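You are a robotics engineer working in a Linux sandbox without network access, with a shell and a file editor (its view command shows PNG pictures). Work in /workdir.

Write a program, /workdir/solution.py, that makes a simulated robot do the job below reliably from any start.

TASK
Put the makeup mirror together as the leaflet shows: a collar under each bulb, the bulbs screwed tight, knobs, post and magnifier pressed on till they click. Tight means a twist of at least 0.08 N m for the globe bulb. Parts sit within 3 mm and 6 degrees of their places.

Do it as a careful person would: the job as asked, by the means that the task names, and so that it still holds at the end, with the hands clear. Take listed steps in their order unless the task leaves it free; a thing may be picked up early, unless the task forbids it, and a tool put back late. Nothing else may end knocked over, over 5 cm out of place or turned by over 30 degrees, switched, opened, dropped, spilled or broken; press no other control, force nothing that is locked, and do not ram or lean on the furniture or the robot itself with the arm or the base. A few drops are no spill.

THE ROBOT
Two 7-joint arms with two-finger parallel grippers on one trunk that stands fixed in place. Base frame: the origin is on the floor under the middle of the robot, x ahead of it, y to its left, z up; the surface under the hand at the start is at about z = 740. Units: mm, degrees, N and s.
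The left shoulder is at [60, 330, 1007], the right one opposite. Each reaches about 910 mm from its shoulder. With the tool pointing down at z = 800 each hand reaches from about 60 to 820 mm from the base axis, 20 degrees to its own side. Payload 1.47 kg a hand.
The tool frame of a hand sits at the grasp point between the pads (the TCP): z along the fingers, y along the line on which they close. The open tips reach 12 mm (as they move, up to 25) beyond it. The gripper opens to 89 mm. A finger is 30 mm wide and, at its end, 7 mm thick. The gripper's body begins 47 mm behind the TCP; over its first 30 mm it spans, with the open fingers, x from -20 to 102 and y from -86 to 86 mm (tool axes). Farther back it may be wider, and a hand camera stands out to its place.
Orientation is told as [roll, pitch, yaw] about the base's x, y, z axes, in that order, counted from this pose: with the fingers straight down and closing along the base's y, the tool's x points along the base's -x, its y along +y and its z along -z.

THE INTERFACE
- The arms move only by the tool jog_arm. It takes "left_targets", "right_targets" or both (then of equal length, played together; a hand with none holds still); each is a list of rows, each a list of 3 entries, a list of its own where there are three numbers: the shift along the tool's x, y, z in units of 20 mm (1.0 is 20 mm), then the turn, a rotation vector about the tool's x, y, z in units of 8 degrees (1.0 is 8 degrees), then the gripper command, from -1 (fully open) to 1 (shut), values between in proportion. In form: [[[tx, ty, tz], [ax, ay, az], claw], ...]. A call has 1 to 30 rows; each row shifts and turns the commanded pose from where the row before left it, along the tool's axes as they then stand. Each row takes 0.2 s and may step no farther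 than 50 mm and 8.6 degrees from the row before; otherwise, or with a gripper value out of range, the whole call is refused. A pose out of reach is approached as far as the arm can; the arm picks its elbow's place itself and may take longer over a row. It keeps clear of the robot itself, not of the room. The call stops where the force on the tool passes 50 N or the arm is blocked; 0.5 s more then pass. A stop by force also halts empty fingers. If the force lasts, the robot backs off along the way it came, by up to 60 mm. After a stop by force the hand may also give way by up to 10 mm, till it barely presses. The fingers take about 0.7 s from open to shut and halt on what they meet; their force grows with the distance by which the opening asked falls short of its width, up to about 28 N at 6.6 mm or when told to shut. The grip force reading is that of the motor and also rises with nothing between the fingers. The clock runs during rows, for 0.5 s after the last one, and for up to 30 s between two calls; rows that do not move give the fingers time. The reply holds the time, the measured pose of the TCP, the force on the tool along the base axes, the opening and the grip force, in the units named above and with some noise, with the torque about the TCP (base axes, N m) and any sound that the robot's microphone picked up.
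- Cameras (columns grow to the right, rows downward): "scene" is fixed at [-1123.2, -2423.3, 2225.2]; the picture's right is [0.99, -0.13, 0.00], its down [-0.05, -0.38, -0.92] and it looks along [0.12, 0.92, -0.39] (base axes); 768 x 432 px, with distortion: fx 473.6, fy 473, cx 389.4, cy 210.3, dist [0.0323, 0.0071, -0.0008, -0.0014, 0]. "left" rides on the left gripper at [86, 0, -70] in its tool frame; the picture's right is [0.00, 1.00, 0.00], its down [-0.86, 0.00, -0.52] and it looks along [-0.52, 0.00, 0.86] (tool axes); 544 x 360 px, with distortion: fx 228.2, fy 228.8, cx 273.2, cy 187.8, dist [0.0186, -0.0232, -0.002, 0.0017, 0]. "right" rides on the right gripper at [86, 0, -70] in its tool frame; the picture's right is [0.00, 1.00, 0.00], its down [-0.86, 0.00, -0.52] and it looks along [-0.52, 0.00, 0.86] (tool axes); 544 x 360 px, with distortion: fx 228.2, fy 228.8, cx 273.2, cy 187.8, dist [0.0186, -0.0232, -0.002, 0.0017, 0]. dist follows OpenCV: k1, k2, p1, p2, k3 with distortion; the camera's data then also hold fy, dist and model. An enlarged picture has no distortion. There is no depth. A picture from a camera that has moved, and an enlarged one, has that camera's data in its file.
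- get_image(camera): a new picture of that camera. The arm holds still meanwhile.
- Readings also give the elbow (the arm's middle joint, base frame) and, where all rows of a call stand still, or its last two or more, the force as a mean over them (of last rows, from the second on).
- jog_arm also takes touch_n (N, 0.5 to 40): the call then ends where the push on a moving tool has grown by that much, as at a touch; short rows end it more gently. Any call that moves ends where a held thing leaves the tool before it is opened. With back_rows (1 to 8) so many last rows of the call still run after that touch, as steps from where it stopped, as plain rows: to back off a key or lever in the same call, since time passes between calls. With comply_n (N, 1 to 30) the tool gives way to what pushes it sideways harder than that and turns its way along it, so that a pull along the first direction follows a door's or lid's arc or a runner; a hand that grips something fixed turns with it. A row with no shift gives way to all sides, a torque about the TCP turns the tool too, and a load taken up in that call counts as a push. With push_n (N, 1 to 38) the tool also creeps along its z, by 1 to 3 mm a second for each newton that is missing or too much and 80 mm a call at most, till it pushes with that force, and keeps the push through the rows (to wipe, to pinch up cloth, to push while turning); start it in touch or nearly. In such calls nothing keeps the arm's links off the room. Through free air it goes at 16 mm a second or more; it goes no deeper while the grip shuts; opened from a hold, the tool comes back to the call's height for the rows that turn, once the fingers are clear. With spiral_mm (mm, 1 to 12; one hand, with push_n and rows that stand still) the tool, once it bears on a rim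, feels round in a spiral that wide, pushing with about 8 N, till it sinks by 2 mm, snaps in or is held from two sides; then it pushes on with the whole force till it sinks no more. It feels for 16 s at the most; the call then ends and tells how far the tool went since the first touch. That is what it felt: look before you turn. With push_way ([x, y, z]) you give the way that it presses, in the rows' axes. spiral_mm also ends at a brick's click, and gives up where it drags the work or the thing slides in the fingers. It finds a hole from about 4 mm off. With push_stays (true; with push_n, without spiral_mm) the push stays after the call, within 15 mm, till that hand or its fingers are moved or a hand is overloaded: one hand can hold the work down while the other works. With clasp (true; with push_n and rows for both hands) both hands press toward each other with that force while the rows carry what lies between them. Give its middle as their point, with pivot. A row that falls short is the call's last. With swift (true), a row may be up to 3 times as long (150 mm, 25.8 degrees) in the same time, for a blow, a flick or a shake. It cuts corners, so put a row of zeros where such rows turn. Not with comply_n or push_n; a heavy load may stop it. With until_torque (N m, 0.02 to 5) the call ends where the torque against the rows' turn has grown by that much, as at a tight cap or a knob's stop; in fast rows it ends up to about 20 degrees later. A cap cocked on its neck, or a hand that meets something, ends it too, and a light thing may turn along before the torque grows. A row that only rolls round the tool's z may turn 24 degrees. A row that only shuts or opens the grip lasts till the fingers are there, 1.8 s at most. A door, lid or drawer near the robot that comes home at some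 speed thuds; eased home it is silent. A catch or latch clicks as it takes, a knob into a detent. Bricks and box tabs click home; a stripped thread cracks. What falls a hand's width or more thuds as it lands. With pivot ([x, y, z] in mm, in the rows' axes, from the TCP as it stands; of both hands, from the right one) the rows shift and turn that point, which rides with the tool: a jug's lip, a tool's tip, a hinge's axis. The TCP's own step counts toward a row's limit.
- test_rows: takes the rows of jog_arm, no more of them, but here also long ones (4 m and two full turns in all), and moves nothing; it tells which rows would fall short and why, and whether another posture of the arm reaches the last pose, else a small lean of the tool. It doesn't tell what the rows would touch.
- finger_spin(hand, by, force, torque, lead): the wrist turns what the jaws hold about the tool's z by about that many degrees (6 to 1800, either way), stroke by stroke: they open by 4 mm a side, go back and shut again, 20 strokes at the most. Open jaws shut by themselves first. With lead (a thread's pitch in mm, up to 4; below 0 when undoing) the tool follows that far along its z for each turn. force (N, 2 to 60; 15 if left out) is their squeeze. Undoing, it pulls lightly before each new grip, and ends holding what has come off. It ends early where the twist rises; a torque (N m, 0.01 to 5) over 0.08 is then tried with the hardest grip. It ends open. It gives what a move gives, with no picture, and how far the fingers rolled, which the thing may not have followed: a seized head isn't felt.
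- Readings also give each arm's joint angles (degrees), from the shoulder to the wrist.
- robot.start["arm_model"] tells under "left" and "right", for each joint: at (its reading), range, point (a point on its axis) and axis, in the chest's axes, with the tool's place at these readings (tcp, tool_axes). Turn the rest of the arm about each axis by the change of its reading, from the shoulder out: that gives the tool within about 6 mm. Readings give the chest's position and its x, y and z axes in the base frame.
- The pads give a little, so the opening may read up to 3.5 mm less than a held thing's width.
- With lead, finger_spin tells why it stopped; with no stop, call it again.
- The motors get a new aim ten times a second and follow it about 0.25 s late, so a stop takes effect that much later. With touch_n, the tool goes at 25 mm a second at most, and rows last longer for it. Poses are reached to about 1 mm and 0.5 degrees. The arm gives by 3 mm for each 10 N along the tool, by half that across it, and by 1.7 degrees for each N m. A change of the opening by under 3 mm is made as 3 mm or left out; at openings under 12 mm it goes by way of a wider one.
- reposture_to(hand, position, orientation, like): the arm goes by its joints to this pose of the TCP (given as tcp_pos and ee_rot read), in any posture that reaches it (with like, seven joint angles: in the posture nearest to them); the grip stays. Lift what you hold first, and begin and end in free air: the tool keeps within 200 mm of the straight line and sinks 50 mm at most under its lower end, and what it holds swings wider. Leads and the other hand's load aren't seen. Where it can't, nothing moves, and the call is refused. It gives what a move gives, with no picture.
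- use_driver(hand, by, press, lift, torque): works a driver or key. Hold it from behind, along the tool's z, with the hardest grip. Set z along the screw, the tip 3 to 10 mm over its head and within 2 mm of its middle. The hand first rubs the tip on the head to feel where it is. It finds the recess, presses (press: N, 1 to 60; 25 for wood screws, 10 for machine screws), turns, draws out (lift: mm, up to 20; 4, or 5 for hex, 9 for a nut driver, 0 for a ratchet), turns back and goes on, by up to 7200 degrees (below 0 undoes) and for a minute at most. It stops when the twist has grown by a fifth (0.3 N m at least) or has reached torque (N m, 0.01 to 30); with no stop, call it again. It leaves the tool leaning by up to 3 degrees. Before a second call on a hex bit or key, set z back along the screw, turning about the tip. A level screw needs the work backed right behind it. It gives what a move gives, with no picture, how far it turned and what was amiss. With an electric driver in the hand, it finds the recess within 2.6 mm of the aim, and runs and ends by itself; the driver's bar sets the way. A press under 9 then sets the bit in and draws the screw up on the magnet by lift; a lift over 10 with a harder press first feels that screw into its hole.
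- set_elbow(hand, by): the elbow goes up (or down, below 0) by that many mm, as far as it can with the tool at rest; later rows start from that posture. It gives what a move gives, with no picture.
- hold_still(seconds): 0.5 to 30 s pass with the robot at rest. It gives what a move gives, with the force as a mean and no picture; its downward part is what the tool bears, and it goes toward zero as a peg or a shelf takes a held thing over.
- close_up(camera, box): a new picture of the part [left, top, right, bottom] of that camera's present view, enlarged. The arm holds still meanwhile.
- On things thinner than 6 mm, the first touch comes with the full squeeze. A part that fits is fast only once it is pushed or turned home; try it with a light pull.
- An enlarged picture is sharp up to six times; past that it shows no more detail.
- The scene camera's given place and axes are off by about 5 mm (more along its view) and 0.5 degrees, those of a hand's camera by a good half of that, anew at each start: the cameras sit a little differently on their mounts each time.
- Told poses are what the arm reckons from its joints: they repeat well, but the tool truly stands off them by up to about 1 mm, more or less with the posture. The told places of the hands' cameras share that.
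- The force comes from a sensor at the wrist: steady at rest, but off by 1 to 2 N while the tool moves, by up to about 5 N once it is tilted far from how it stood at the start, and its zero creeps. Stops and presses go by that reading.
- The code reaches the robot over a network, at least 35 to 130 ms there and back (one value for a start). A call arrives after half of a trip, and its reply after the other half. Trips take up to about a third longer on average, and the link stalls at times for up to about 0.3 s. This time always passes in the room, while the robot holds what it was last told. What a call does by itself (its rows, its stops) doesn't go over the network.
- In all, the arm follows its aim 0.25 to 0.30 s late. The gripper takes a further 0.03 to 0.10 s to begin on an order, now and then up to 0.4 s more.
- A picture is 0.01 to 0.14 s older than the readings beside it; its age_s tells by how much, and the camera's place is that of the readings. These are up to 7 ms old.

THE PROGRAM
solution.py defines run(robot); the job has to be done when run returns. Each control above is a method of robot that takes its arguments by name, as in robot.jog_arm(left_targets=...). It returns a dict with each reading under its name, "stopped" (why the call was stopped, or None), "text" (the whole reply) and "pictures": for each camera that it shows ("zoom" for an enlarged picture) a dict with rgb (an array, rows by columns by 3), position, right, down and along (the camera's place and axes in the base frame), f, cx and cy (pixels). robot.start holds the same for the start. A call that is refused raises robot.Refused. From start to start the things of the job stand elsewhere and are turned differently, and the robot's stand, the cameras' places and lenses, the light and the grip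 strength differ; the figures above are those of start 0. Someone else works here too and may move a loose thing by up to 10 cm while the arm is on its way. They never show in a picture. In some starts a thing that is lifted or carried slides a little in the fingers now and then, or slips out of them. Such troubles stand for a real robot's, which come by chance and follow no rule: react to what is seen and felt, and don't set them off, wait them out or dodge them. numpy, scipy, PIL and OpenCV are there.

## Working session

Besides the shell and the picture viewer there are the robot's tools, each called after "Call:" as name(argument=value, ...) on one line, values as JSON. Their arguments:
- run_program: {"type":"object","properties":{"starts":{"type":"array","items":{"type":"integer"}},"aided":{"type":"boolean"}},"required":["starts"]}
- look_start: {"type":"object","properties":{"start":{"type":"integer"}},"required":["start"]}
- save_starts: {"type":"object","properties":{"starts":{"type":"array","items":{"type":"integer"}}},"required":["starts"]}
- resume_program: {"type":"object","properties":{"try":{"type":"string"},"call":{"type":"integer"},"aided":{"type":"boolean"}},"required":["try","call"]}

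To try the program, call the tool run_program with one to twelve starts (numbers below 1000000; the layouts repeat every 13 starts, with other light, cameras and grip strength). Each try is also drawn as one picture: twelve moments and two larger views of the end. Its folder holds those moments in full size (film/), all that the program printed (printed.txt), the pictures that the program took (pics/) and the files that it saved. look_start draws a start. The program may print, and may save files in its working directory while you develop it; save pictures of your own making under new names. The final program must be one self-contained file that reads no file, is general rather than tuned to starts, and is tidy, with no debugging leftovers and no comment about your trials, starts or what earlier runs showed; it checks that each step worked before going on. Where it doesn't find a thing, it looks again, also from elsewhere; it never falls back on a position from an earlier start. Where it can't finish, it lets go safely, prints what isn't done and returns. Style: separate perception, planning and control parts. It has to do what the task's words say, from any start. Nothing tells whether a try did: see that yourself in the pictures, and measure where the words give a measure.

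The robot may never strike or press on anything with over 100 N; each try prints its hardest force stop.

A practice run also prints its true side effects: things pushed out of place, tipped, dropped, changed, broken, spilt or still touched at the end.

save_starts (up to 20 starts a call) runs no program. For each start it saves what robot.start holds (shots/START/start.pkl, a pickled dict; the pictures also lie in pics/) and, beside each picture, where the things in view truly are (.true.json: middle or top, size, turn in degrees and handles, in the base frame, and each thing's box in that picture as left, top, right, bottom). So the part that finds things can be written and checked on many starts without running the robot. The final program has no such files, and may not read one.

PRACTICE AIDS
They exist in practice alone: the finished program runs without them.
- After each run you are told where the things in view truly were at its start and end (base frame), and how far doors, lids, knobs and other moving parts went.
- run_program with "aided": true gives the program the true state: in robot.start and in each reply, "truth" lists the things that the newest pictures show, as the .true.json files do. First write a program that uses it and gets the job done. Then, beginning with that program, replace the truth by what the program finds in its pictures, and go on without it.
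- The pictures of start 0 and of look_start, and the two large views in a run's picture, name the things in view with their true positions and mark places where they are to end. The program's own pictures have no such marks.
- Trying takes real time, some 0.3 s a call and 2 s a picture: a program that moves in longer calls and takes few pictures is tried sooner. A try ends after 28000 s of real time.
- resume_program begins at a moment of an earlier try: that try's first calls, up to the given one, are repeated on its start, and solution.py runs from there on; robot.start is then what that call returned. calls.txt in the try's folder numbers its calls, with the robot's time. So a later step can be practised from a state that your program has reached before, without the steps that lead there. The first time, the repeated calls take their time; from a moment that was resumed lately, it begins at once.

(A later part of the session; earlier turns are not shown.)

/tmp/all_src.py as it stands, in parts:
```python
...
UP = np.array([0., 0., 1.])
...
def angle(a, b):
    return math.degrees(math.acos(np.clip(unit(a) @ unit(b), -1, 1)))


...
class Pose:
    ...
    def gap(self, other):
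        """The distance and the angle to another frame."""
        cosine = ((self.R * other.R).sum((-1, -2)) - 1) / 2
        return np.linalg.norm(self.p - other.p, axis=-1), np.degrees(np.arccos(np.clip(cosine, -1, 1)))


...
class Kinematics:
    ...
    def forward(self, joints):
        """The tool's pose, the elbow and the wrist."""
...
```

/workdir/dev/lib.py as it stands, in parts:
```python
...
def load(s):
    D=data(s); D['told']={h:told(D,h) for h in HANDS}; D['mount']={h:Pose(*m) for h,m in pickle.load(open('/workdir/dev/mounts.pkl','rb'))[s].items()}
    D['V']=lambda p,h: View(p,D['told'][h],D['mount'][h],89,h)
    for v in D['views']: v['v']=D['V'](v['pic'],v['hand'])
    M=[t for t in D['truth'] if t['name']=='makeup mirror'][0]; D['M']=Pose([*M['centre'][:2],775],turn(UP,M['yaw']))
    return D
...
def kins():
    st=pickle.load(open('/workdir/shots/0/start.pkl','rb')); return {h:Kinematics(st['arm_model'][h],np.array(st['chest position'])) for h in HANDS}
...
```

```bash
cd /workdir; cat dev/lib.py; cat dev/src/00_head.py dev/src/12_hand.py; ls runs/015_start57/film
```

```text
import glob,json,pickle,os,sys
_src=''.join(open(f).read() for f in sorted(glob.glob('/workdir/dev/src/*.py')))
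open('/tmp/all_src.py','w').write(_src)
exec(compile(_src,'/tmp/all_src.py','exec'))
NOM=Pose([86,0,-70],Rotation.from_matrix(np.array([[0,1,0],[-.856,0,-.517],[-.517,0,.856]]).T).as_matrix())
def loadpic(png):
    d=json.load(open(png[:-4]+'.json')); d['rgb']=cv2.imread(png)[:,:,::-1].copy(); return d
def overlay(view,items,scale=1,crop=None):
    im=cv2.resize(view.rgb[:,:,::-1],None,fx=scale,fy=scale,interpolation=cv2.INTER_CUBIC).copy(); allp=[]
    for it in items:
        o=Outline(view,it[0],it[1],screens=it[2] if len(it)>2 else ())
        if len(o.points)<2: continue
        off,w,_=o.match(.2)
        for (u,v),ww in zip((o.pixels+.5)*scale-.5,w): cv2.circle(im,(int(round(u)),int(round(v))),1,(0,255,0) if ww>.4 else (0,0,255),-1); allp.append((u,v))
    if crop and allp:
        a=np.array(allp); lo=np.maximum(a.min(0)-crop,0).astype(int); hi=(a.max(0)+crop).astype(int); im=im[lo[1]:hi[1],lo[0]:hi[0]]
    return im[::-1,::-1].copy()
def sheet(ims,cols,out='/tmp/z.png',cell=(400,330),labels=None):
    cs=[]
    for i,im in enumerate(ims):
        s=min(cell[0]/im.shape[1],cell[1]/im.shape[0]); im=cv2.resize(im,None,fx=s,fy=s,interpolation=cv2.INTER_AREA); c=np.zeros((cell[1],cell[0],3),np.uint8); c[:im.shape[0],:im.shape[1]]=im[:cell[1],:cell[0]]
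        if labels: cv2.putText(c,str(labels[i]),(3,cell[1]-6),0,.45,(0,255,255),1)
        cs.append(c)
    while len(cs)%cols: cs.append(cs[0]*0)
    cv2.imwrite(out,np.vstack([np.hstack(cs[i:i+cols]) for i in range(0,len(cs),cols)]))
def V(png,op=89): return View(loadpic(png),NOM,NOM,op)
def tune(d,ev,steps=(1,.5,.2,.2,.1),keys=None):
    s,fs=ev(d,None)
    for st in steps:
        for key in keys or d:
            for sg in (1,-1):
                while True:
                    e=dict(d); e[key]=round(d[key]+sg*st,2)
                    try: s2,f2=ev(e,fs)
                    except Exception: break
                    if s2<=s: break
                    d,s,fs=e,s2,f2
    return d,s,fs
STARTS=[26,27,28,29,30,31,33,34,35,36,37,38]
def data(s): return pickle.load(open(f'/workdir/runs/012_start{s}/data.pkl','rb'))
def told(D,h):
    st=D['start']; return Pose(st[h+'_tcp_pos'],Rotation.from_euler('xyz',st[h+'_ee_rot'],degrees=True).as_matrix()@TOOL_DOWN).inverse()@camera_pose(st['pictures'][h])
np.set_printoptions(precision=2,suppress=True,linewidth=200)
def calib(vs):
    sh=FINGER_EDGES; sw=[Sweep(v,v.tool.p) for v in vs]; out=[]
    for dz in (-6,-3,0,3,6):
        st=vs[0].tool.shifted(dz*unit(vs[0].tool.p-vs[0].camera.p))
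        p=np.mean([s.best(sh,st,9,spacing=.8).pose.p for s in sw],0)
        out.append(fit_contour(vs,sh,Pose(p,st.R),4,.35,widths=(2,1.5,1,.6,.3,.2,.15),spin=.35))
    f=max(out,key=lambda f:f.score); return f.pose.inverse()@vs[0].camera
def load(s):
    D=data(s); D['told']={h:told(D,h) for h in HANDS}; D['mount']={h:Pose(*m) for h,m in pickle.load(open('/workdir/dev/mounts.pkl','rb'))[s].items()}
    D['V']=lambda p,h: View(p,D['told'][h],D['mount'][h],89,h)
    for v in D['views']: v['v']=D['V'](v['pic'],v['hand'])
    M=[t for t in D['truth'] if t['name']=='makeup mirror'][0]; D['M']=Pose([*M['centre'][:2],775],turn(UP,M['yaw']))
    return D
def scene_of(s):
    d=pickle.load(open(f'/tmp/scene{s}.pkl','rb')); C=Scene(); C.room=d['room']; C.table=Box(*d['table'])
    for k,v in d['poses'].items(): setattr(C,k,Pose(*v))
    K={k.name:k for k in LEAFLET_ORDER}
    for n,p,R in d['things']: C.add(Thing(K[n],Pose(p,R)))
    return C
def kins():
    st=pickle.load(open('/workdir/shots/0/start.pkl','rb')); return {h:Kinematics(st['arm_model'][h],np.array(st['chest position'])) for h in HANDS}
def survey_of(run,n=1):
    vs=[]
    for h,rgb,tp,tR,cp,cR,f,c,d in pickle.load(open(f'/workdir/runs/{run}/survey{n}.pkl','rb')):
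        m=Pose(tp,tR).inverse()@Pose(cp,cR)
        vs.append(View(dict(rgb=rgb,position=cp,right=cR[:,0],down=cR[:,1],along=cR[:,2],f=f[0],fy=f[1],cx=c[0],cy=c[1],dist=d),m,m,89,h))
    return Survey(vs)
def run_pics(run):
    run='/workdir/runs/'+run
    calls=[l.split() for l in open(run+'/calls.txt') if l[0].isdigit()]
    nums=[(int(c[0]),c[3]) for c in calls if c[3] in('close_up','get_image')]
    ps=sorted((p for p in glob.glob(run+'/pics/*.png') if not p.split('/')[-1].startswith('000')),key=lambda p:int(p.split('/')[-1].split('_')[0]))
    return [(n,k,p) for (n,k),p in zip(nums,ps)]
def run_view(run,png,op=89,hand=None):
    M=pickle.load(open(f'/workdir/runs/{run}/mounts.pkl','rb')); pic=loadpic(png)
    hand=hand or pic.get('camera') or pic.get('of')
    m=M[hand]; return View(pic,Pose(m[0],m[1]),Pose(m[2],m[3]),op,hand)
"""Put the makeup mirror together: collars, knobs, post, magnifier, bulbs.

The file has four parts: the geometry of the things and of the hand, the
perception, the planning, and the control that carries the plans out.
Lengths are in mm, angles in degrees, forces in N, torques in N m.
"""
import math
from collections import Counter
from contextlib import contextmanager, suppress
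from copy import copy
from dataclasses import dataclass, replace
from functools import cached_property, lru_cache
from itertools import islice, permutations, product

import cv2
import numpy as np
from scipy import ndimage
from scipy.spatial.transform import Rotation

UP = np.array([0., 0., 1.])
TOOL_DOWN = np.diag([-1., 1., -1.])
HANDS = ('left', 'right')


def unit(v):
    v = np.asarray(v, float)
    return v / np.maximum(np.linalg.norm(v, axis=-1, keepdims=True), 1e-12)


def turn(axis, degrees):
    return Rotation.from_rotvec(unit(axis) * math.radians(degrees)).as_matrix()


def angle(a, b):
    return math.degrees(math.acos(np.clip(unit(a) @ unit(b), -1, 1)))


def swing(a, b):
    """The smallest rotation that takes direction a to direction b."""
    axis = np.cross(a, b)
    return turn(axis if np.linalg.norm(axis) > 1e-9 else np.cross(a, [0.6, 0.8, 0.]), angle(a, b))


def about(axis, radians):
    """Rotation matrices about the base axis with this index, one for each angle."""
    i, j = (axis + 1) % 3, (axis + 2) % 3
    R = np.zeros(np.shape(radians) + (3, 3))
    R[..., axis, axis] = 1
    R[..., i, i] = R[..., j, j] = np.cos(radians)
    R[..., j, i] = np.sin(radians)
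    R[..., i, j] = -R[..., j, i]
    return R


def rotate(R, v):
    return (R @ np.asarray(v, float)[..., None])[..., 0]


def back(R):
    return np.swapaxes(R, -1, -2)


def batches(count, size):
    return [slice(i, i + size) for i in range(0, count, size)]


class Pose:
    """A rigid frame, or an array of them; `a @ b` chains frames and `a(points)` maps points out of a frame."""

    def __init__(self, p=(0, 0, 0), R=None):
        self.p = np.array(p, float)
        self.R = np.eye(3) if R is None else np.array(R, float)

    @staticmethod
    def along(p, axis):
        return Pose(p, swing(UP, axis))

    @staticmethod
    def stack(poses):
        return Pose([pose.p for pose in poses], [pose.R for pose in poses])

    @staticmethod
    def spins(degrees):
        return Pose(np.zeros((len(degrees), 3)), about(2, np.radians(degrees)))

    @property
    def axis(self):
        return self.R[..., 2]

    def __getitem__(self, index):
        return Pose(self.p[index], self.R[index])

    def __call__(self, points):
        return np.asarray(points, float) @ back(self.R) + (self.p if self.p.ndim == 1 else self.p[..., None, :])

    def __matmul__(self, other):
        return Pose(rotate(self.R, other.p) + self.p, self.R @ other.R)

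    def inverse(self):
        return Pose(-rotate(back(self.R), self.p), back(self.R))

    def shifted(self, by):
        return Pose(self.p + by, self.R)

    def turned(self, R, centre):
        return Pose(centre + R @ (self.p - centre), R @ self.R)

    def gap(self, other):
        """The distance and the angle to another frame."""
        cosine = ((self.R * other.R).sum((-1, -2)) - 1) / 2
        return np.linalg.norm(self.p - other.p, axis=-1), np.degrees(np.arccos(np.clip(cosine, -1, 1)))


OPEN = 89.
HAND_BODY = [Box([-22, -52, -80], [26, 52, -46]), Box([-38, -52, -155], [38, 52, -80]),
             Box([-56, -19, -122], [-30, 19, -78]), Box([-42, -42, -280], [42, 42, -155]),
             Box([38, -12, -132], [95, 12, -92]), Box([78, -15, -96], [108, 15, -64])]


def tip_depth(opening):
    """How far the finger tips reach beyond the tool point."""
    return np.interp(opening, [0, 8, 27, 36, 44, 53, 67, 89], [24.4, 25.3, 25.1, 24.6, 23.7, 22.5, 19.7, 12.5])


def finger_boxes(opening):
    """Boxes (tool axes) that cover the tips, the fingers and their links, in pairs."""
    half, tip = opening / 2, tip_depth(opening)
    right = [([-15, half - 0.5, tip - 43], [16, half + 8, tip + 0.5]),
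             ([-11, half, tip - 60], [12, half + 14, tip - 9]),
             ([-19, half - 4, tip - 100], [19, half + 30, tip - 38])]
    return [Box(*np.array(corners) * [1, side, 1]) for corners in right for side in (1, -1)]


@lru_cache(maxsize=None)
def hand_points(opening):
    """Points that outline the hand: the corners of the tips, the fingers, and the rest."""
    boxes = finger_boxes(opening)
    knuckles = Box([-19, -opening / 2 - 50, -85], [19, opening / 2 + 50, tip_depth(opening) - 62])
    corners = np.vstack([box.skin(100) for box in boxes[:2]])
    fingers = np.vstack([box.skin(4.5, faces=2) for box in boxes[:4]])
    rest = np.vstack([box.skin(17) for box in boxes[4:] + [knuckles] + HAND_BODY])
    return corners, fingers[fingers[:, 2] > tip_depth(opening) - 42], rest


00_0s.png
01_39s.png
02_119s.png
03_172s.png
04_247s.png
05_385s.png
06_564s.png
07_865s.png
08_1014s.png
09_1188s.png
10_1477s.png
11_1644s.png
```

```bash
cd /workdir; cat > /tmp/r1.py <<'E'
exec(open('/workdir/dev/lib.py').read())
K=kins()
for run,n in (('015_start57',2),('015_start57',3),('015_start57',4),('015_start60',1),('015_start60',2),('015_start55',2)):
    try: d=pickle.load(open(f'/workdir/runs/{run}/trouble{n}.pkl','rb'))
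    except Exception as e: print(e); continue
    print(run,n, 'mirror',d['poses']['mirror'][0])
    for h,j in d['joints'].items():
        t,e,w=K[h].forward(j); print('  ',h,j,'tcp',t.p,'axis',t.axis,'x',t.R[:,0],'elbow',e,'wrist',w)
    h,p,R,j=d['move']; t,e,w=K[h].forward(j); print('   move',h,j,'tcp',t.p,'axis',t.axis,'x',t.R[:,0],'elbow',e,'wrist',w)
print(K['left'].low,K['left'].high)
E
python3 /tmp/r1.py; grep -c REFUSED runs/01[45]_start*/log.txt
```

```text
015_start57 2 mirror [583.93 -44.73 773.01]
   left [ 26.5  12.2   0.8 124.5 104.6 -45.6 -39.6] tcp [555.93 323.95 959.8 ] axis [ 0.63  0.45 -0.63] x [0.29 0.62 0.73] elbow [ 160.89  278.83 1282.4 ] wrist [ 419.5   144.8  1086.36]
   right [  7.4 -52.4   0.6 138.7   0.3  93.8   7.7] tcp [ 269.99 -299.41 1079.94] axis [-0. -0. -1.] x [ 1.  0. -0.] elbow [-138.67 -355.24 1227.37] wrist [ 194.9  -308.91 1326.89]
   move left [ 22.83  45.51   2.52  67.    14.44 103.8   24.  ] tcp [495.22  55.64 881.39] axis [-0.64 -0.   -0.77] x [ 0.77 -0.   -0.64] elbow [ 285.53  232.52 1175.02] wrist [ 599.41   86.8  1115.69]
015_start57 3 mirror [585.49 -44.29 773.8 ]
   left [  1.2  11.9  25.7 156.7 -48.2 -26.9   9.7] tcp [363.12  11.16 825.11] axis [ 0.26 -0.58 -0.77] x [ 0.32 -0.7   0.64] elbow [ 166.09  305.01 1284.06] wrist [287.87 212.82 967.91]
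   right [  7.6 -52.4   0.3 138.7   0.2  93.7   7.7] tcp [ 270.51 -300.02 1080.08] axis [ 0. -0. -1.] x [1. 0. 0.] elbow [-138.54 -356.2  1227.38] wrist [ 195.07 -310.19 1326.9 ]
   move left [ 32.58  34.99   8.24  82.32 -14.51  91.13 -16.  ] tcp [482.82  50.41 880.33] axis [-0.24  0.43 -0.87] x [ 0.44 -0.75 -0.49] elbow [ 233.28  210.26 1217.36] wrist [ 491.88  -11.   1131.07]
015_start57 4 mirror [585.45 -44.2  774.12]
   left [ -49.3  -15.7   68.9  138.  -104.6  -41.3   79.6] tcp [364.32  10.44 945.68] axis [ 0.27 -0.58 -0.77] x [ 0.32 -0.7   0.64] elbow [  57.18  251.75 1294.29] wrist [ 360.55  194.2  1127.17]
   right [  7.6 -52.4   0.3 138.6   0.2  93.7   7.9] tcp [ 270.76 -299.99 1080.8 ] axis [ 0. -0. -1.] x [ 1. -0.  0.] elbow [-138.54 -356.2  1227.38] wrist [ 194.89 -310.21 1327.49]
   move left [ 33.75  14.14  14.63 127.63  15.76   9.41 152.  ] tcp [ 450.13 -100.19  881.01] axis [ 0.26 -0.43 -0.86] x [-0.43  0.75 -0.5 ] elbow [ 153.01  251.86 1278.82] wrist [ 326.85   38.99 1060.32]
015_start60 1 mirror [645.98 -90.15 774.02]
   left [-42.5  30.   68.9 144.6 -13.4  -1.  -40.7] tcp [465.11  34.33 838.95] axis [ 0.21 -0.56 -0.8 ] x [ 0.25 -0.76  0.6 ] elbow [ 213.05  403.93 1251.4 ] wrist [ 351.7   199.99 1001.48]
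   right [  7.4 -52.5   0.3 138.7   0.4  93.8   7.4] tcp [ 269.94 -299.96 1080.32] axis [-0.  0. -1.] x [ 1.  0. -0.] elbow [-139.01 -355.56 1227.03] wrist [ 194.58 -310.73 1327.14]
   move left [-45.87  33.6   69.09 146.09 -17.76  -2.4  -40.  ] tcp [461.37  43.66 832.81] axis [ 0.2  -0.59 -0.78] x [ 0.26 -0.74  0.62] elbow [ 218.84  423.43 1240.8 ] wrist [350.1  216.11 989.67]
015_start60 2 mirror [644.1  -89.36 773.69]
   left [ 47.7  -2.4 -27.  146.5 -79.9 -28.5  49.4] tcp [402.65   4.77 944.18] axis [ 0.37 -0.66 -0.66] x [ 0.33 -0.57  0.75] elbow [ 100.71  320.55 1301.81] wrist [ 344.69  223.52 1068.72]
   right [  7.4 -52.5   0.4 138.8   0.4  93.8   7.8] tcp [ 269.64 -299.68 1079.59] axis [-0.  0. -1.] x [ 1. -0. -0.] elbow [-139.02 -355.47 1227.03] wrist [ 194.68 -310.13 1326.55]
   move left [ 25.77  25.26   4.56 117.14  26.9   -2.58 152.  ] tcp [643.44  35.03 879.9 ] axis [ 0.55 -0.32 -0.77] x [-0.67  0.38 -0.64] elbow [ 213.3   251.32 1249.76] wrist [ 444.17  109.87 1026.23]
015_start55 2 mirror [614.35 -63.23 773.5 ]
   left [-39.4  38.8  64.1 116.4   8.6  26.2 106.4] tcp [591.53  59.89 892.41] axis [ 0.11 -0.66 -0.75] x [-0.14  0.73 -0.67] elbow [ 245.54  421.39 1221.09] wrist [ 490.01  225.01 1063.16]
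   right [  7.6 -52.4   0.3 138.7   0.2  93.8   7.8] tcp [ 270.08 -300.08 1079.95] axis [-0. -0. -1.] x [ 1. -0. -0.] elbow [-138.54 -356.2  1227.38] wrist [ 195.07 -310.19 1326.9 ]
   move left [-10.73  33.89  41.1  135.9    9.73 -43.25 152.  ] tcp [602.32  64.25 879.01] axis [ 0.75 -0.43 -0.5 ] x [-0.44  0.25 -0.86] elbow [ 259.1   332.63 1228.28] wrist [370.59 157.05 945.41]
[-175. -116. -175.   -3. -175.  -95. -175.] [175. 118. 175. 181. 175. 178. 175.]
runs/014_start39/log.txt:0
runs/014_start40/log.txt:0
runs/014_start41/log.txt:0
runs/014_start43/log.txt:0
runs/014_start44/log.txt:0
runs/014_start45/log.txt:0
runs/014_start46/log.txt:1
runs/014_start47/log.txt:0
runs/014_start48/log.txt:0
runs/014_start49/log.txt:0
runs/014_start50/log.txt:0
runs/014_start51/log.txt:1
runs/015_start52/log.txt:3
runs/015_start53/log.txt:0
runs/015_start55/log.txt:2
runs/015_start56/log.txt:0
runs/015_start57/log.txt:32
runs/015_start58/log.txt:0
runs/015_start59/log.txt:0
runs/015_start60/log.txt:8
runs/015_start61/log.txt:4
runs/015_start62/log.txt:6
runs/015_start63/log.txt:0
runs/015_start64/log.txt:6
```

View /workdir/runs/015_start60/film.png

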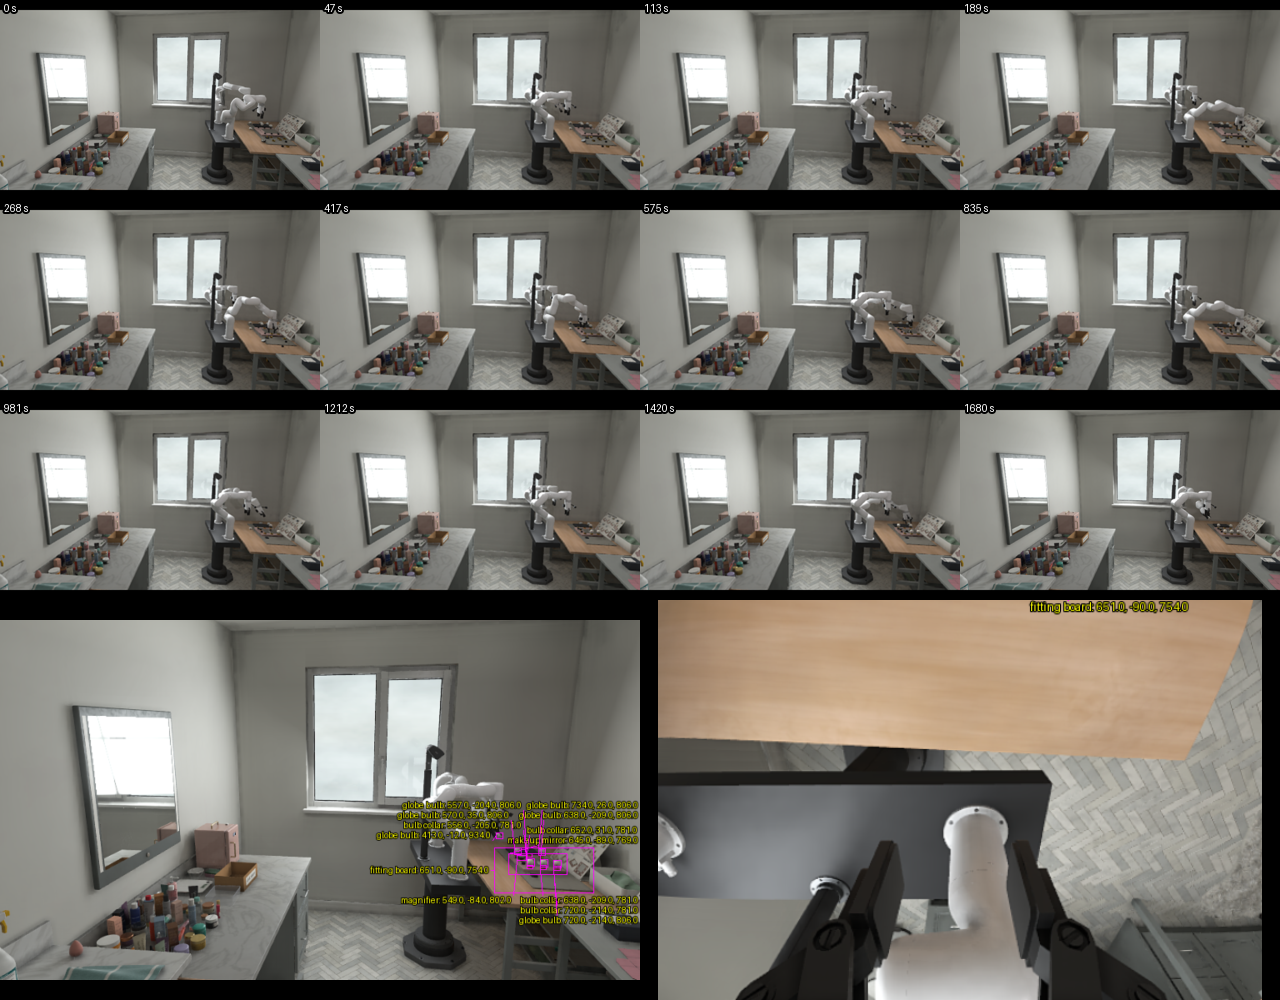

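```bash
cd /workdir; cat dev/src/24_scene.py
```

```text
class Scene:
    """What is known of the table: the room, the mirror, its seats and the parts."""
    COARSE = (3, 2, 1.5, 1, .6, .6)
    FOUND, SURE = 0.4, 0.5     # the least score at which a fit is believed: from near by, and from afar
    WALL_Z, CLUTTER_Z, SIDE_Z = 3000., 1010., 800.

    def __init__(self):
        self.mat = self.table = self.mirror = self.tray = self.holder = self.survey = None
        self.things, self.seats = [], []
        for kind in LEAFLET_ORDER:
            for at in np.array(kind.seats, float):
                below = [seat for seat in self.seats if (seat.at[:2] == at[:2]).all()]
                self.seats.append(Seat(kind, at, *below))
        x, y = np.moveaxis(Space.GRID.xy, -1, 0)
        self.room = np.select([y > 450, x > 760], [self.WALL_Z, self.CLUTTER_Z], 850.).astype(np.float32)

    def update(self, survey, look_closer):
        """Take in a new survey; False if it doesn't show the mirror. `look_closer` gives close views of a point."""
        self.survey = survey
        if self.mat is None:
            self.map_room()
        if not self.find_mirror(survey):
            return False
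        self.find_stands()
        self.find_things(look_closer)
        return True

    def find_mirror(self, survey):
        """Move the mirror to where a survey shows it; False if it doesn't."""
        rough = survey.find('pink', FRAME, FACE_Z, range(0, 360, 3), 15, GLASS)
        outline = Group([(FRAME, (0, 0, 0))] + self.landmarks())
        fit = fit_contour(survey.views, outline, rough.pose, (6, 6, .7), .7, self.COARSE, spacing=1.5, spin=4)
        note('find_mirror', rough.score, fit.score, fit.pose.p)  # DBG
        if rough.score < 0.2 or fit.score < 0.15:
            return False
        self.shift_mirror(fit.pose)
        return True

    def refined(self, shape, fit):
        return fit_contour(self.survey.views, shape, fit.pose, (6, 6, .1), .01, self.COARSE, spacing=1, spin=4).pose

    def map_room(self):
        """Find the mat, the table's edges, the wall at its left one and the tall things behind the mat."""
        survey, grid = self.survey, self.survey.grid
        self.mat = self.refined(MAT, survey.find('wood', MAT, MAT_Z, range(-130, -49, 2), 25, sign=-1))
        local = self.mat.inverse()(grid.at(0))
        wood = grid.opened(survey.share('wood', TABLE_Z) > 0.3, 12)
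        top = local[wood]
        self.table = Box(np.percentile(top, 0.1, axis=0), np.percentile(top, 99.9, axis=0))
        hidden = (local[..., 1] > MAT.high[1]) & ~wood
        tall = ndimage.binary_dilation(grid.opened(hidden, 45), iterations=10, mask=hidden)
        self.open = self.table.covers(local, 5) & ~tall
        cells = Space.GRID.at(0)
        along = self.mat.inverse()(cells)[..., 0]
        self.room = np.select([along < self.table.low[0] + 15, tall[grid.index(cells)], along > self.table.high[0]],
                              [self.WALL_Z, self.CLUTTER_Z, self.SIDE_Z], TABLE_Z).astype(np.float32)

    def find_stands(self):
        """Find the bulbs' tray and the post's holder."""
        survey, cells = self.survey, self.survey.grid.at(0)
        free = self.open & ~FRAME.covers(self.mirror.inverse()(cells), 2)
        self.tray = self.refined(TRAY, survey.find('dark', TRAY, TRAY_Z, range(0, 180, 3), 12, where=free))
        free &= ~TRAY.covers(self.tray.inverse()(cells), 15) & MAT.covers(self.mat.inverse()(cells), 60)
        spots = [np.r_[xy, HOLDER_Z] for xy in survey.peaks(survey.blobs('dark', HOLDER_Z, 22, free), 0.01, 8)]
        fits = [locate(HOLDER, [Pose(spot, self.mat.R)], survey.showing(spot), 20, (3, 3, .1), .01, 2)
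                for spot in spots if survey.showing(spot)]
        self.holder = max(fits, key=lambda fit: fit.evidence, default=Fit(None, 0)).pose
        note('holder', [(round(float(f.score), 2), f.points, f.pose.p[:2].round()) for f in fits])  # DBG

    def find_things(self, look_closer):
        """Keep the parts that are fast in the mirror or still in their places, and search for the others."""
        for thing in list(self.things):
            seat = self.seat_of(thing)
            if not (seat and seat.done) or (thing.kind is COLLARS and not self.covered(seat)):
                views, screens = self.survey.showing(thing.waist), self.screens(thing.waist, thing)
                fit = fit_contour(views, thing.kind.shape, thing.pose, 1, 3, (1, .6, .4), screens, 1.2)
                if fit.score < (0.3 if seat else self.FOUND):
                    note('forget', thing.kind.name, thing.pose.p, fit.score)  # DBG
                    self.forget(thing)
        for kind in COLLARS, POSTS, BULBS, MAGNIFIERS, KNOBS:
            if self.missing(kind):
                self.search(kind, look_closer)

    def search(self, kind, look_closer):
        """Go through the places where a missing part may lie, with a closer look at the doubtful ones."""
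        survey, looks = self.survey, self.missing(kind) + 3
        for xy in survey.candidates(kind, self.floor(survey.grid.at(0)), self.vacant(kind)):
            views = survey.showing(np.r_[xy, FACE_Z])[:5]
            if views and self.wanted(kind, xy):
                fit = self.recognise(kind, xy, views)
                found = fit.score > self.SURE and len(views) > 1
                note('cand', kind.name, xy, len(views), fit.score, fit.pose.p, angle(fit.pose.axis, UP))  # DBG
                if not found and looks and (close := look_closer(np.r_[xy, FACE_Z - 10])):
                    fit, looks = self.recognise(kind, xy, close + views[:2]), looks - 1
                    found = fit.score > self.FOUND + 0.05
                    note('cand close', kind.name, xy, len(views), fit.score, fit.pose.p, angle(fit.pose.axis, UP))  # DBG
                if found and self.wanted(kind, fit.pose([0, 0, kind.waist])):
                    self.add(Thing(kind, fit.pose))

    def wanted(self, kind, xy):
        return self.missing(kind) and self.vacant(kind)[self.survey.grid.index(xy)]

    def recognise(self, kind, xy, views, known=None):
        """Fit a part of this kind near a place, in whichever way it rests there."""
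        floor = self.floor(np.array([[*xy, 0]]))[0]
        screens = self.screens(np.r_[xy, floor], known)
        ways = [[resting(kind, np.r_[xy, floor + height], leaning(tilt, heading))
                 for heading in range(0, 360 if tilt else 1, 15)] for tilt, height in kind.rests + kind.perches]
        ways += [[self.place(seat).shifted(kind.holds * share * UP) for share in (0, 1)] for seat in self.seats
                 if seat.kind is kind and np.linalg.norm(self.place(seat).p[:2] - xy) < 20]
        fit = max((locate(kind.shape, guesses, views, 0.35 * kind.width, (5, 5, 3), 10, screens=screens, few=3)
                   for guesses in ways), key=lambda f: f.evidence)
        if known:
            same = locate(kind.shape, [known.pose], views, 6, (3, 3, 1), 5, screens=screens)
            fit = same if same.evidence > 0.9 * fit.evidence else fit
        return self.rested(kind, fit, views, screens)

    def rested(self, kind, fit, views, screens):
        """A fit that is near to a way of resting on the flat is held to that, if the views agree."""
        waist, axis = fit.pose([0, 0, kind.waist]), fit.pose.axis
        floor, ray = self.floor(waist[None])[0], views[0].camera.p - waist
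        for tilt, height in kind.rests:
            if abs(angle(axis, UP) - tilt) < 10 and abs(floor + height - waist[2]) < 4:
                pose = resting(kind, waist + ray * (floor + height - waist[2]) / ray[2],
                               leaning(tilt, math.degrees(math.atan2(axis[1], axis[0]))))
                flat = fit_contour(views, kind.shape, pose, (2, 2, .15), 2 if tilt else .1, (1, .6, .4, .3), screens, 1.2)
                if flat.score > fit.score - 0.08 or waist[2] < floor + height - 0.5:
                    return replace(flat, score=max(flat.score, fit.score))
        return fit

    def marks_in_sight(self, seat, view, held):
        """The landmarks nearest to a seat that a view would show: (shape, offset from the seat, share in sight)."""
        marks = []
        for shape, at in sorted(self.landmarks(), key=lambda mark: np.linalg.norm(np.subtract(mark[1], seat.at)))[:5]:
            pose = self.mirror @ Pose(at)
            share = Outline(view, shape, pose, 2, self.beside([pose.p]) + held).share
            marks += [(shape, np.subtract(at, seat.at), share)] if share > 0.45 else []
        return marks[:3]

    def beside(self, spots):
        """The parts and fittings that stand near these spots, but on none of them."""
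        return [(shape, pose) for shape, pose in self.solids() if isinstance(shape, Turned) and
                4 < np.linalg.norm((pose.p - spots)[:, :2], axis=1).min() < 130]

    def sight(self, seat, marks, views, held):
        """The exact place of a seat, from close views of these landmarks; the mirror is moved to agree."""
        place, group = self.place(seat), Group([mark[:2] for mark in marks])
        screens = self.beside([place(at) for _, at, _ in marks]) + held
        fit = fit_contour(views, group, place, (3, 3, .6), .3, NARROWING, screens, 1.2, 1.5)
        for i in range(len(views)):
            other = locate(group, [place], views[i:] + views[:i], 9, (3, 3, .6), .3, 1.5, screens)
            fit = max(fit, other, key=lambda f: f.evidence)
        nearest = fit_contour(views[:1], Group([marks[0][:2]]), fit.pose, (1, 1, .05), .05, (.6, .4, .3, .3), screens)
        note('  sight', [round(m[2], 2) for m in marks], fit.score, fit.pose.p - place.p, 'own', nearest.score, nearest.pose.p - fit.pose.p, nearest.pose.p)  # DBG
        if min(fit.score, nearest.score) < self.FOUND:
            return None
        spin = Rotation.from_matrix(fit.pose.R @ place.R.T).as_rotvec()[2]
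        self.shift_mirror(self.mirror.turned(about(2, spin), place.p).shifted((nearest.pose.p - place.p) * [1, 1, 0]))
        return nearest.pose

    def seated(self, seat, place, view):
        """Fit the part that should stand in a seat, at any height at which it may do so."""
        screens = self.screens(place.p, seat.thing)
        fits = [fit_contour([view], seat.kind.shape, place.shifted(height * place.axis), (.5, .5, 3), 3,
                            (1.5, 1, .6, .4, .3), screens, 1.2) for height in np.arange(0, seat.kind.holds + 2, 2.5)]
        return max(fits, key=lambda fit: fit.evidence)

    def vacant(self, kind):
        """The cells where a part of this kind that isn't known yet may lie."""
        free, xy = self.open.copy(), self.survey.grid.xy
        bases = [seat.below.thing for seat in self.seats if seat.kind is kind and seat.below]
        spots = [(thing.waist, 0.55 * thing.kind.width + 4) for thing in self.things if thing not in bases]
        if kind is KNOBS:
            spots += [(self.mirror(at), 15) for at in SOCKETS + [POST_HOLE]]
            spots += [(self.holder.p, 24)] if self.holder else []
        for point, radius in spots:
            free &= np.linalg.norm(xy - point[:2], axis=-1) > radius
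        return free

    def add(self, thing):
        """Take a part into the scene; if it stands in a seat, say so."""
        self.things.append(thing)
        for seat in self.seats:
            if seat.kind is thing.kind and not seat.thing and self.stands_in(thing, seat):
                seat.thing = thing

    def stands_in(self, thing, seat):
        local = self.place(seat).inverse() @ thing.pose
        return (math.hypot(*local.p[:2]) < 3 and -4 < local.p[2] < thing.kind.holds + 4 and
                angle(local.axis, UP) < (15 if thing.kind is BULBS else 8))

    def forget(self, thing):
        self.things.remove(thing)
        seat = self.seat_of(thing)
        if seat:
            seat.thing, seat.done = None, False

    def missing(self, kind):
        return len(kind.seats) - sum(thing.kind is kind for thing in self.things)

    def loose(self, kind):
        return [thing for thing in self.things if thing.kind is kind and not self.seat_of(thing)]

    def covered(self, seat):
        return any(other.below is seat and other.thing for other in self.seats)

    def seat_of(self, thing):
        return next((seat for seat in self.seats if seat.thing is thing), None)

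    def place(self, seat, mirror=None):
        return (mirror or self.mirror) @ Pose(seat.at)

    def shift_mirror(self, mirror):
        for seat in self.seats:
            if seat.thing:
                seat.thing.pose = mirror @ self.mirror.inverse() @ seat.thing.pose
        self.mirror = mirror

    def landmarks(self):
        """The uppermost shape at each station of the mirror, with its offset in the mirror's frame."""
        marks = {tuple(at[:2]): (shape, np.array(at)) for shape, at in FITTINGS + [(HOLE, POST_HOLE)]}
        for seat in self.seats:
            if seat.done:
                marks[tuple(seat.at[:2])] = (seat.kind.shape, seat.at)
        return list(marks.values())

    def furniture(self):
        return [(box, pose) for box, pose in ((MAT, self.mat), (TRAY, self.tray), (FRAME, self.mirror)) if pose]

    def floor(self, points):
        """The height of what a part would rest on at these points."""
        z = np.full(points.shape[:-1], TABLE_Z)
        for box, pose in self.furniture():
            z[box.covers(pose.inverse()(points))] = pose.p[2]
        if self.holder:
            z[np.linalg.norm((points - self.holder.p)[..., :2], axis=-1) < 7] = HOLDER_Z - 10
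        return z

    def solids(self, without=None):
        """Everything that stands on the table, as (shape, pose)."""
        solids = self.furniture() + [(t.kind.shape, t.pose) for t in self.things if t is not without]
        solids += [(HOLDER, self.holder)] if self.holder else []
        return solids + [(shape, self.mirror @ Pose(at)) for shape, at in FITTINGS if self.mirror]

    def screens(self, point, without=None):
        """What may hide a thing at this point from a camera."""
        return [(shape, pose) for shape, pose in self.solids(without) if shape is not MAT and
                (shape.covers(pose.inverse()(point), 60) if isinstance(shape, Box) else
                 np.linalg.norm(pose.p - point) < 100)]
```

```bash
cd /workdir; for s in 52 55 61 62 64; do echo $s; grep -B2 -A1 REFUSED runs/015_start$s/log.txt | cut -c1-200; done; grep -B3 -A1 "STOPPED" runs/015_start55/log.txt | cut -c1-200
```

```text
52
[2006]   take 0.84 0.86 [ 0.44 -0.21  0.71] 1.25 [725.17 159.37 793.69]
[2021]   shut 39.70 [-0.84  0.5  -0.38] [-0.4 -0.1 -0.2]
[2026]   REFUSED it found no way there; nothing moved [773.58  33.46 882.71] [ 19.32  56.56   2.62  51.63   7.33  53.75 152.  ]
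[2028]   REFUSED it found no way there; nothing moved [747.14  89.18 924.02] [ 15.08  49.19  10.64  55.35 -13.9   65.39  32.  ]
[2037]   REFUSED it found no way there; nothing moved [773.58  33.46 882.71] [ 19.32  56.56   2.62  51.63   7.33  53.75 152.  ]
[2050]   travel left 1 [773.58  33.46 882.71] err 0.41 1.57
55
[2738]   take 0.78 1.00 [ 0.77 -1.44 -0.  ] 1.32 [332.38 104.16 761.  ]
[2750]   shut 39.60 [-0.04  0.31  0.11] [ 0.3 -0.8  0.6]
[2755]   REFUSED it found no way there; nothing moved [ 686.83 -183.2   881.08] [  20.44   23.89   -7.44  112.13  -15.21   15.79 -152.  ]
[2772]   travel right 1 [ 686.83 -183.2   881.08] err 0.35 2.69
--
[3861]   take 0.79 1.00 [ 0.12 -0.86  0.  ] 0.24 [466.38 311.19 768.94]
[3873]   shut 39.60 [ 0.02  0.29 -0.12] [-0.1 -0.4 -0.2]
[3883]   REFUSED it found no way there; nothing moved [522.35  62.32 877.05] [-13.2   30.32  49.26 149.31  15.51 -53.61 152.  ]
[3900]   travel left 1 [522.35  62.32 877.05] err 0.37 0.74
61
[1808]   take 0.78 1.00 [-0.04 -0.34  0.01] 0.87 [ 532.91 -272.    758.19]
[1819]   shut 17.80 [-0.17 -0.07  0.25] [-0.5 -0.5  1. ]
[1824]   REFUSED it found no way there; nothing moved [ 381.47 -134.25  826.49] [ 32.24  17.28  -4.86 118.91   7.84  73.49   8.  ]
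[1841]   travel right 1 [ 381.47 -134.25  826.49] err 0.76 0.66
--
[2746]   take 0.77 1.00 [ 0.24 -0.43 -0.  ] 0.36 [461.03   2.22 760.73]
[2762]   shut 39.60 [-0.27 -0.21  0.44] [-0.1 -1.1  0.7]
[2767]   REFUSED it found no way there; nothing moved [654.84   5.67 880.41] [  48.2    30.89  -21.1   109.31  -17.9     3.7  -144.  ]
[2772]   REFUSED it found no way there; nothing moved [654.84   5.67 880.41] [  48.2    30.89  -21.1   109.31  -17.9     3.7  -144.  ]
[2788]   travel right 1 [654.84   5.67 880.41] err 0.49 4.50
--
[3885]   take 0.78 1.00 [ 0.32 -0.33 -0.  ] 0.30 [409.59  87.72 760.95]
[3899]   shut 39.20 [ 0.3  -0.52  0.07] [-0.2 -0.3  0.6]
[3904]   REFUSED it found no way there; nothing moved [577.13  13.74 882.2 ] [ 29.44  19.95   4.55 117.7   17.96  14.03 152.  ]
[3921]   travel right 1 [577.13  13.74 882.2 ] err 0.13 1.84
62
[ 823]   take 0.79 1.00 [ 0.05 -1.03  0.13] 0.02 [792.28 -74.19 755.46]
[ 835]   shut 36.00 [-0.26  0.14 -0.11] [0.3 0.  0.4]
[ 838]   REFUSED it found no way there; nothing moved [700.81  85.45 898.77] [ 38.22  53.93 -10.07  53.62   8.82  55.54   0.  ]
[ 839]   REFUSED it found no way there; nothing moved [658.86  58.25 958.77] [ 40.09  37.29 -10.26  72.09   6.88  53.67   0.  ]
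[ 840]   REFUSED it found no way there; nothing moved [ 591.73   14.73 1038.77] [ 47.56  17.77 -17.11  88.91   5.68  56.61   0.  ]
[ 842]   REFUSED it found no way there; nothing moved [ 591.73   14.73 1038.77] [ 39.87  36.22 -12.53  55.18   7.36  89.26   0.  ]
[ 862]   travel right 1 [576.53 226.73 859.7 ] err 0.51 2.52
--
[1087]   take 0.78 1.00 [-0.4  -0.75  0.03] 0.01 [ 852.93 -131.45  756.94]
[1098]   shut 23.50 [-0.26 -0.55 -0.67] [0.2 0.  0.4]
[1102]   REFUSED it found no way there; nothing moved [ 611.11   -8.43 1051.18] [  6.67  12.12  25.06 100.01  -3.75  41.02   0.  ]
[1103]   REFUSED it found no way there; nothing moved [ 611.11   -8.43 1051.18] [26.6  38.77  7.45 48.46 -4.66 93.    0.  ]
[1128]   travel right 1 [561.32 163.77 862.23] err 0.37 1.55
64
[2000]   take 0.82 0.87 [ 0.46 -0.47  0.51] 1.58 [775.26  22.31 794.77]
[2016]   shut 39.30 [ 0.42 -0.35  0.81] [0.1 0.6 0. ]
[2022]   REFUSED it found no way there; nothing moved [ 687.   -115.63  881.94] [  35.75   54.72    2.77   55.13  -12.18   51.86 -152.  ]
[2024]   REFUSED it found no way there; nothing moved [729.92 -46.16 927.93] [27.17 53.73  4.22 49.11 -3.13 58.85  0.  ]
[2025]   REFUSED it found no way there; nothing moved [686.32 -21.68 987.93] [26.34 36.8   4.28 68.01 -2.29 56.87  0.  ]
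[2030]   REFUSED it found no way there; nothing moved [ 616.56   17.49 1067.93] [23.34 17.39  6.98 84.33 -1.77 60.    0.  ]
[2039]   REFUSED it found no way there; nothing moved [ 616.56   17.49 1067.93] [27.59 41.55  4.11 40.7  -2.75 97.81  0.  ]
[2063]   travel left 1 [ 687.   -115.63  881.94] err 0.43 2.32
--
[3525]   take 0.78 1.00 [-0.11 -0.56  0.01] 0.23 [740.31 168.51 769.2 ]
[3539]   shut 39.30 [0.16 0.33 0.71] [0.2 0.7 0.3]
[3545]   REFUSED it found no way there; nothing moved [472.62 -70.03 879.09] [ 23.72  53.15   2.53  65.21  44.93 100.56  48.  ]
[3562]   travel left 1 [472.62 -70.03 879.09] err 0.67 1.33
[3167]   travel left 0 [674.1  328.78 838.24] err 0.16 0.49
[3171]   take 0.79 1.00 [ 0.95 -0.25 -0.  ] 1.43 [680.88 321.91 768.63]
[3184]   shut 39.20 [ 0.33 -0.68  0.09] [-0.1 -0.2 -0.3]
[3204]   STOPPED reposture_to stopped (left hand): the arm was blocked (forearm on something outside); the commanded pose is now the measured one
[3204] TROUBLE the arm was stopped on its way
```

```bash
cd /workdir; grep -n "def route" -A48 dev/src_014/34_planner.py; grep -n "def travel" -A32 dev/src_014/40_arm.py; grep -h -B2 -A1 REFUSED runs/014_start*/log.txt | cut -c1-200
```

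```text
274:    def routes(self, hand, start, end, body):
275-        """Free ways between two postures, shortest first, as the postures to pass; `body` outlines the hand."""
276-        kinematics, space = self.kinematics[hand], self.space()
277-        stops = []
278-        for joints in start, end:
279-            tool = kinematics.forward(joints)[0]
280-            inward = unit((kinematics.shoulder - tool.p) * [1, 1, 0])
281-            for rise, back_off in (60, 0), (140, 40), (230, 120):
282-                options = kinematics.postures(Pose.stack([tool.shifted(rise * UP + back_off * inward)]))[0][0]
283-                change = np.abs(options - joints).sum(1) / 30 + kinematics.strain(options)
284-                stops += [options[np.nanargmin(change)]] if np.isfinite(change).any() else []
285-        homes = Pose.stack([Pose([x, kinematics.shoulder[1] * share, 1020], FORWARD)
286-                            for x, share in ((450, 0.4), (350, 0.7))])
287-        stops += [joints for cost, joints in zip(*self.postures(space, hand, homes)) if np.isfinite(cost)]
288-        stops = [start, end] + stops
289-
290-        @lru_cache(maxsize=None)
291-        def free(a, b):
292-            steps = 6 + int(np.abs(stops[a] - stops[b]).max() / 2)
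293-            tools, elbows, wrists = kinematics.forward(np.linspace(stops[a], stops[b], steps))
294-            room = np.minimum(space.clearance(tools(body), space.BODY), 18)
295-            links = np.isfinite(space.links_cost(elbows, wrists))
296-            stray = np.linalg.norm(tools.p - np.linspace(tools.p[0], tools.p[-1], steps), axis=1)
297-            return (room.min() >= min(room[0], room[-1]) - 2 and (links.all() or not links[0]) and
298-                    stray.max() < 170 and tools.p[:, 2].min() > tools.p[[0, -1], 2].min() - 40)
299-
300-        ways = [(0, *via, 1) for count in range(4) for via in permutations(range(2, len(stops)), count)]
301-        for way in sorted(ways, key=lambda w: sum(np.abs(stops[a] - stops[b]).max() + 30 for a, b in zip(w, w[1:]))):
302-            if all(free(a, b) for a, b in zip(way, way[1:])):
303-                yield [stops[i] for i in way[1:-1]]
304-
305-
157:    def travel(self, tool, joints):
158-        """Go to a pose and posture by a free way."""
159-        forward = self.planner.kinematics[self.hand].forward
160-        for attempt in range(8):
161-            routes = self.planner.routes(self.hand, self.reading('joint angles'), joints, self.outline())
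162-            via = next(islice(routes, attempt, None), None)
163-            expect(via is not None, 'there is no free way')
164-            if all(self.reposture(forward(stop)[0], stop) for stop in via) and self.reposture(tool, joints):
165-                self.body.call('hold_still', seconds=0.5)
166-                note('  travel', self.hand, len(via), tool.p, 'err', self.tool.gap(tool)[0], np.abs(self.reading('joint angles') - joints).max())  # DBG
167-                return
168-        raise Trouble('the arm finds no way')
169-
170-
171-class Eye:
172-    """The camera on one hand."""
173-    FINGER_BOXES = ([130, 215, 250, 295], [297, 215, 417, 295])
174-
175-    def __init__(self, arm):
176-        self.arm = arm
177-        if 'arm_model' not in arm.body.robot.start: arm.body.robot.start.setdefault('pictures', {})[arm.hand] = self.take('get_image')  # DBG
178-        picture = arm.body.robot.start['pictures'][arm.hand]
179-        self.told = self.mount = arm.tool.inverse() @ camera_pose(picture)
180-        self.lens, self.certainty = self.view(picture), 0.
181-
182-    def take(self, control, **arguments):
183-        pictures = self.arm.body.call(control, camera=self.arm.hand, **arguments)['pictures']
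184-        return pictures['zoom' if arguments else self.arm.hand]
185-
186-    def view(self, picture):
187-        return View(picture, self.told, self.mount, self.arm.opening, self.arm.hand)
188-
189-    def outlook(self):
[1885]   take 0.81 1.00 [ 0.05 -1.41  0.31] 0.02 [ 734.69 -191.81  755.44]
[1905]   shut 34.70 [ 0.01  0.31 -0.18] [ 0.4  0.7 -0.2]
[1911]   REFUSED it found no way there; nothing moved [690.79 173.33 860.47] [ 29.84  60.79  12.98  53.52   2.2   38.81 152.  ]
[1938]   travel right 1 [690.79 173.33 860.47] err 0.95 2.80
--
[2683]   take 0.83 0.87 [-0.13 -0.43 -0.02] 0.95 [775.02  22.84 794.24]
[2698]   shut 39.20 [ 0.17 -0.32  0.52] [ 0.1 -0.4  0. ]
[2704]   REFUSED it found no way there; nothing moved [ 687.13 -113.29  881.82] [  35.74   53.99    2.46   56.53  -12.13   50.92 -152.  ]
[2727]   travel left 1 [ 687.13 -113.29  881.82] err 0.22 0.77
```

```bash
cd /workdir; cat > /tmp/r2.py <<'E'
exec(open('/workdir/dev/lib.py').read())
K=kins()['left']
P=[([1.2,11.9,25.7,156.7,-48.2,-26.9,9.7],[[20.27,-19.93,14.37,133.71,-5.88,56.58,-24],[42.44,-19.84,-7.36,118.07,-2.52,81.63,-24],[19.43,-36.1,20.87,137.17,12.42,77.39,-32]]),
([26.5,12.2,0.8,124.5,104.6,-45.6,-39.6],[[23.55,20.26,-1.81,104.18,48.72,36.34,8],[-57.56,2.15,78.47,117.49,39.61,40.61,16],[42.75,-4.37,-16.61,126.02,33.32,25.12,-72],[16.99,9.76,10.75,119.07,41.1,18.76,-80]]),
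([47.7,-2.4,-27,146.5,-79.9,-28.5,49.4],[[-2.86,8.57,30.03,134.61,-15.5,-8.49,88],[39.78,-33.09,-10.09,147.48,-5.48,18.76,80],[25.77,25.26,4.56,117.14,26.9,-2.58,152]]),
([-49.3,-15.7,68.9,138.,-104.6,-41.3,79.6],[[33.75,14.14,14.63,127.63,15.76,9.41,152],[52.95,-38.26,-7.9,133.37,-6.27,24.84,80],[78.77,-9.06,-37.06,131.45,-16.56,-3.9,88]])]
for A,Bs in P:
  for B in Bs:
    t,e,w=K.forward(np.linspace(A,B,9)); up=t.R[0].T@UP
    print(np.round([angle(R@up,UP) for R in t.R]), np.round([angle(a,-UP) for a in t.axis]), 'turn',t[0].gap(t[8])[1].round())
E
python3 /tmp/r2.py
```

```text
[ 0. 10. 18. 24. 30. 33. 36. 37. 38.] [40. 34. 31. 28. 26. 24. 22. 18. 13.] turn 39.0
[ 0. 12. 21. 28. 33. 36. 37. 38. 40.] [40. 33. 29. 27. 24. 21. 16.  8.  0.] turn 40.0
[ 0. 12. 21. 28. 33. 36. 38. 39. 40.] [40. 33. 29. 26. 23. 20. 14.  8.  0.] turn 40.0
[ 0.  9. 16. 23. 29. 34. 38. 43. 48.] [51. 51. 51. 51. 51. 49. 47. 43. 38.] turn 68.0
[ 0. 11. 21. 29. 35. 40. 42. 45. 48.] [51. 50. 51. 53. 54. 54. 51. 46. 38.] turn 68.0
[ 0.  2.  5.  8. 12. 16. 21. 26. 31.] [51. 53. 55. 56. 55. 53. 50. 45. 39.] turn 118.0
[ 0.  2.  5.  8. 12. 17. 22. 26. 31.] [51. 52. 52. 53. 52. 51. 48. 44. 39.] turn 118.0
[ 0.  6. 12. 18. 26. 33. 41. 49. 57.] [49. 50. 50. 51. 50. 50. 49. 48. 47.] turn 100.0
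[ 0.  5. 11. 18. 25. 32. 41. 49. 57.] [49. 52. 54. 54. 54. 53. 51. 49. 47.] turn 100.0
[ 0. 13. 28. 43. 57. 71. 82. 88. 89.] [49. 51. 52. 52. 51. 49. 46. 43. 40.] turn 158.0
[ 0. 16. 32. 47. 60. 70. 75. 75. 70.] [40. 51. 58. 61. 60. 55. 47. 38. 30.] turn 176.0
[ 0. 10. 19. 27. 34. 40. 46. 52. 60.] [40. 49. 58. 66. 72. 73. 71. 66. 60.] turn 93.0
[ 0. 10. 20. 29. 37. 45. 51. 56. 60.] [40. 50. 59. 65. 69. 70. 68. 65. 60.] turn 93.0
```

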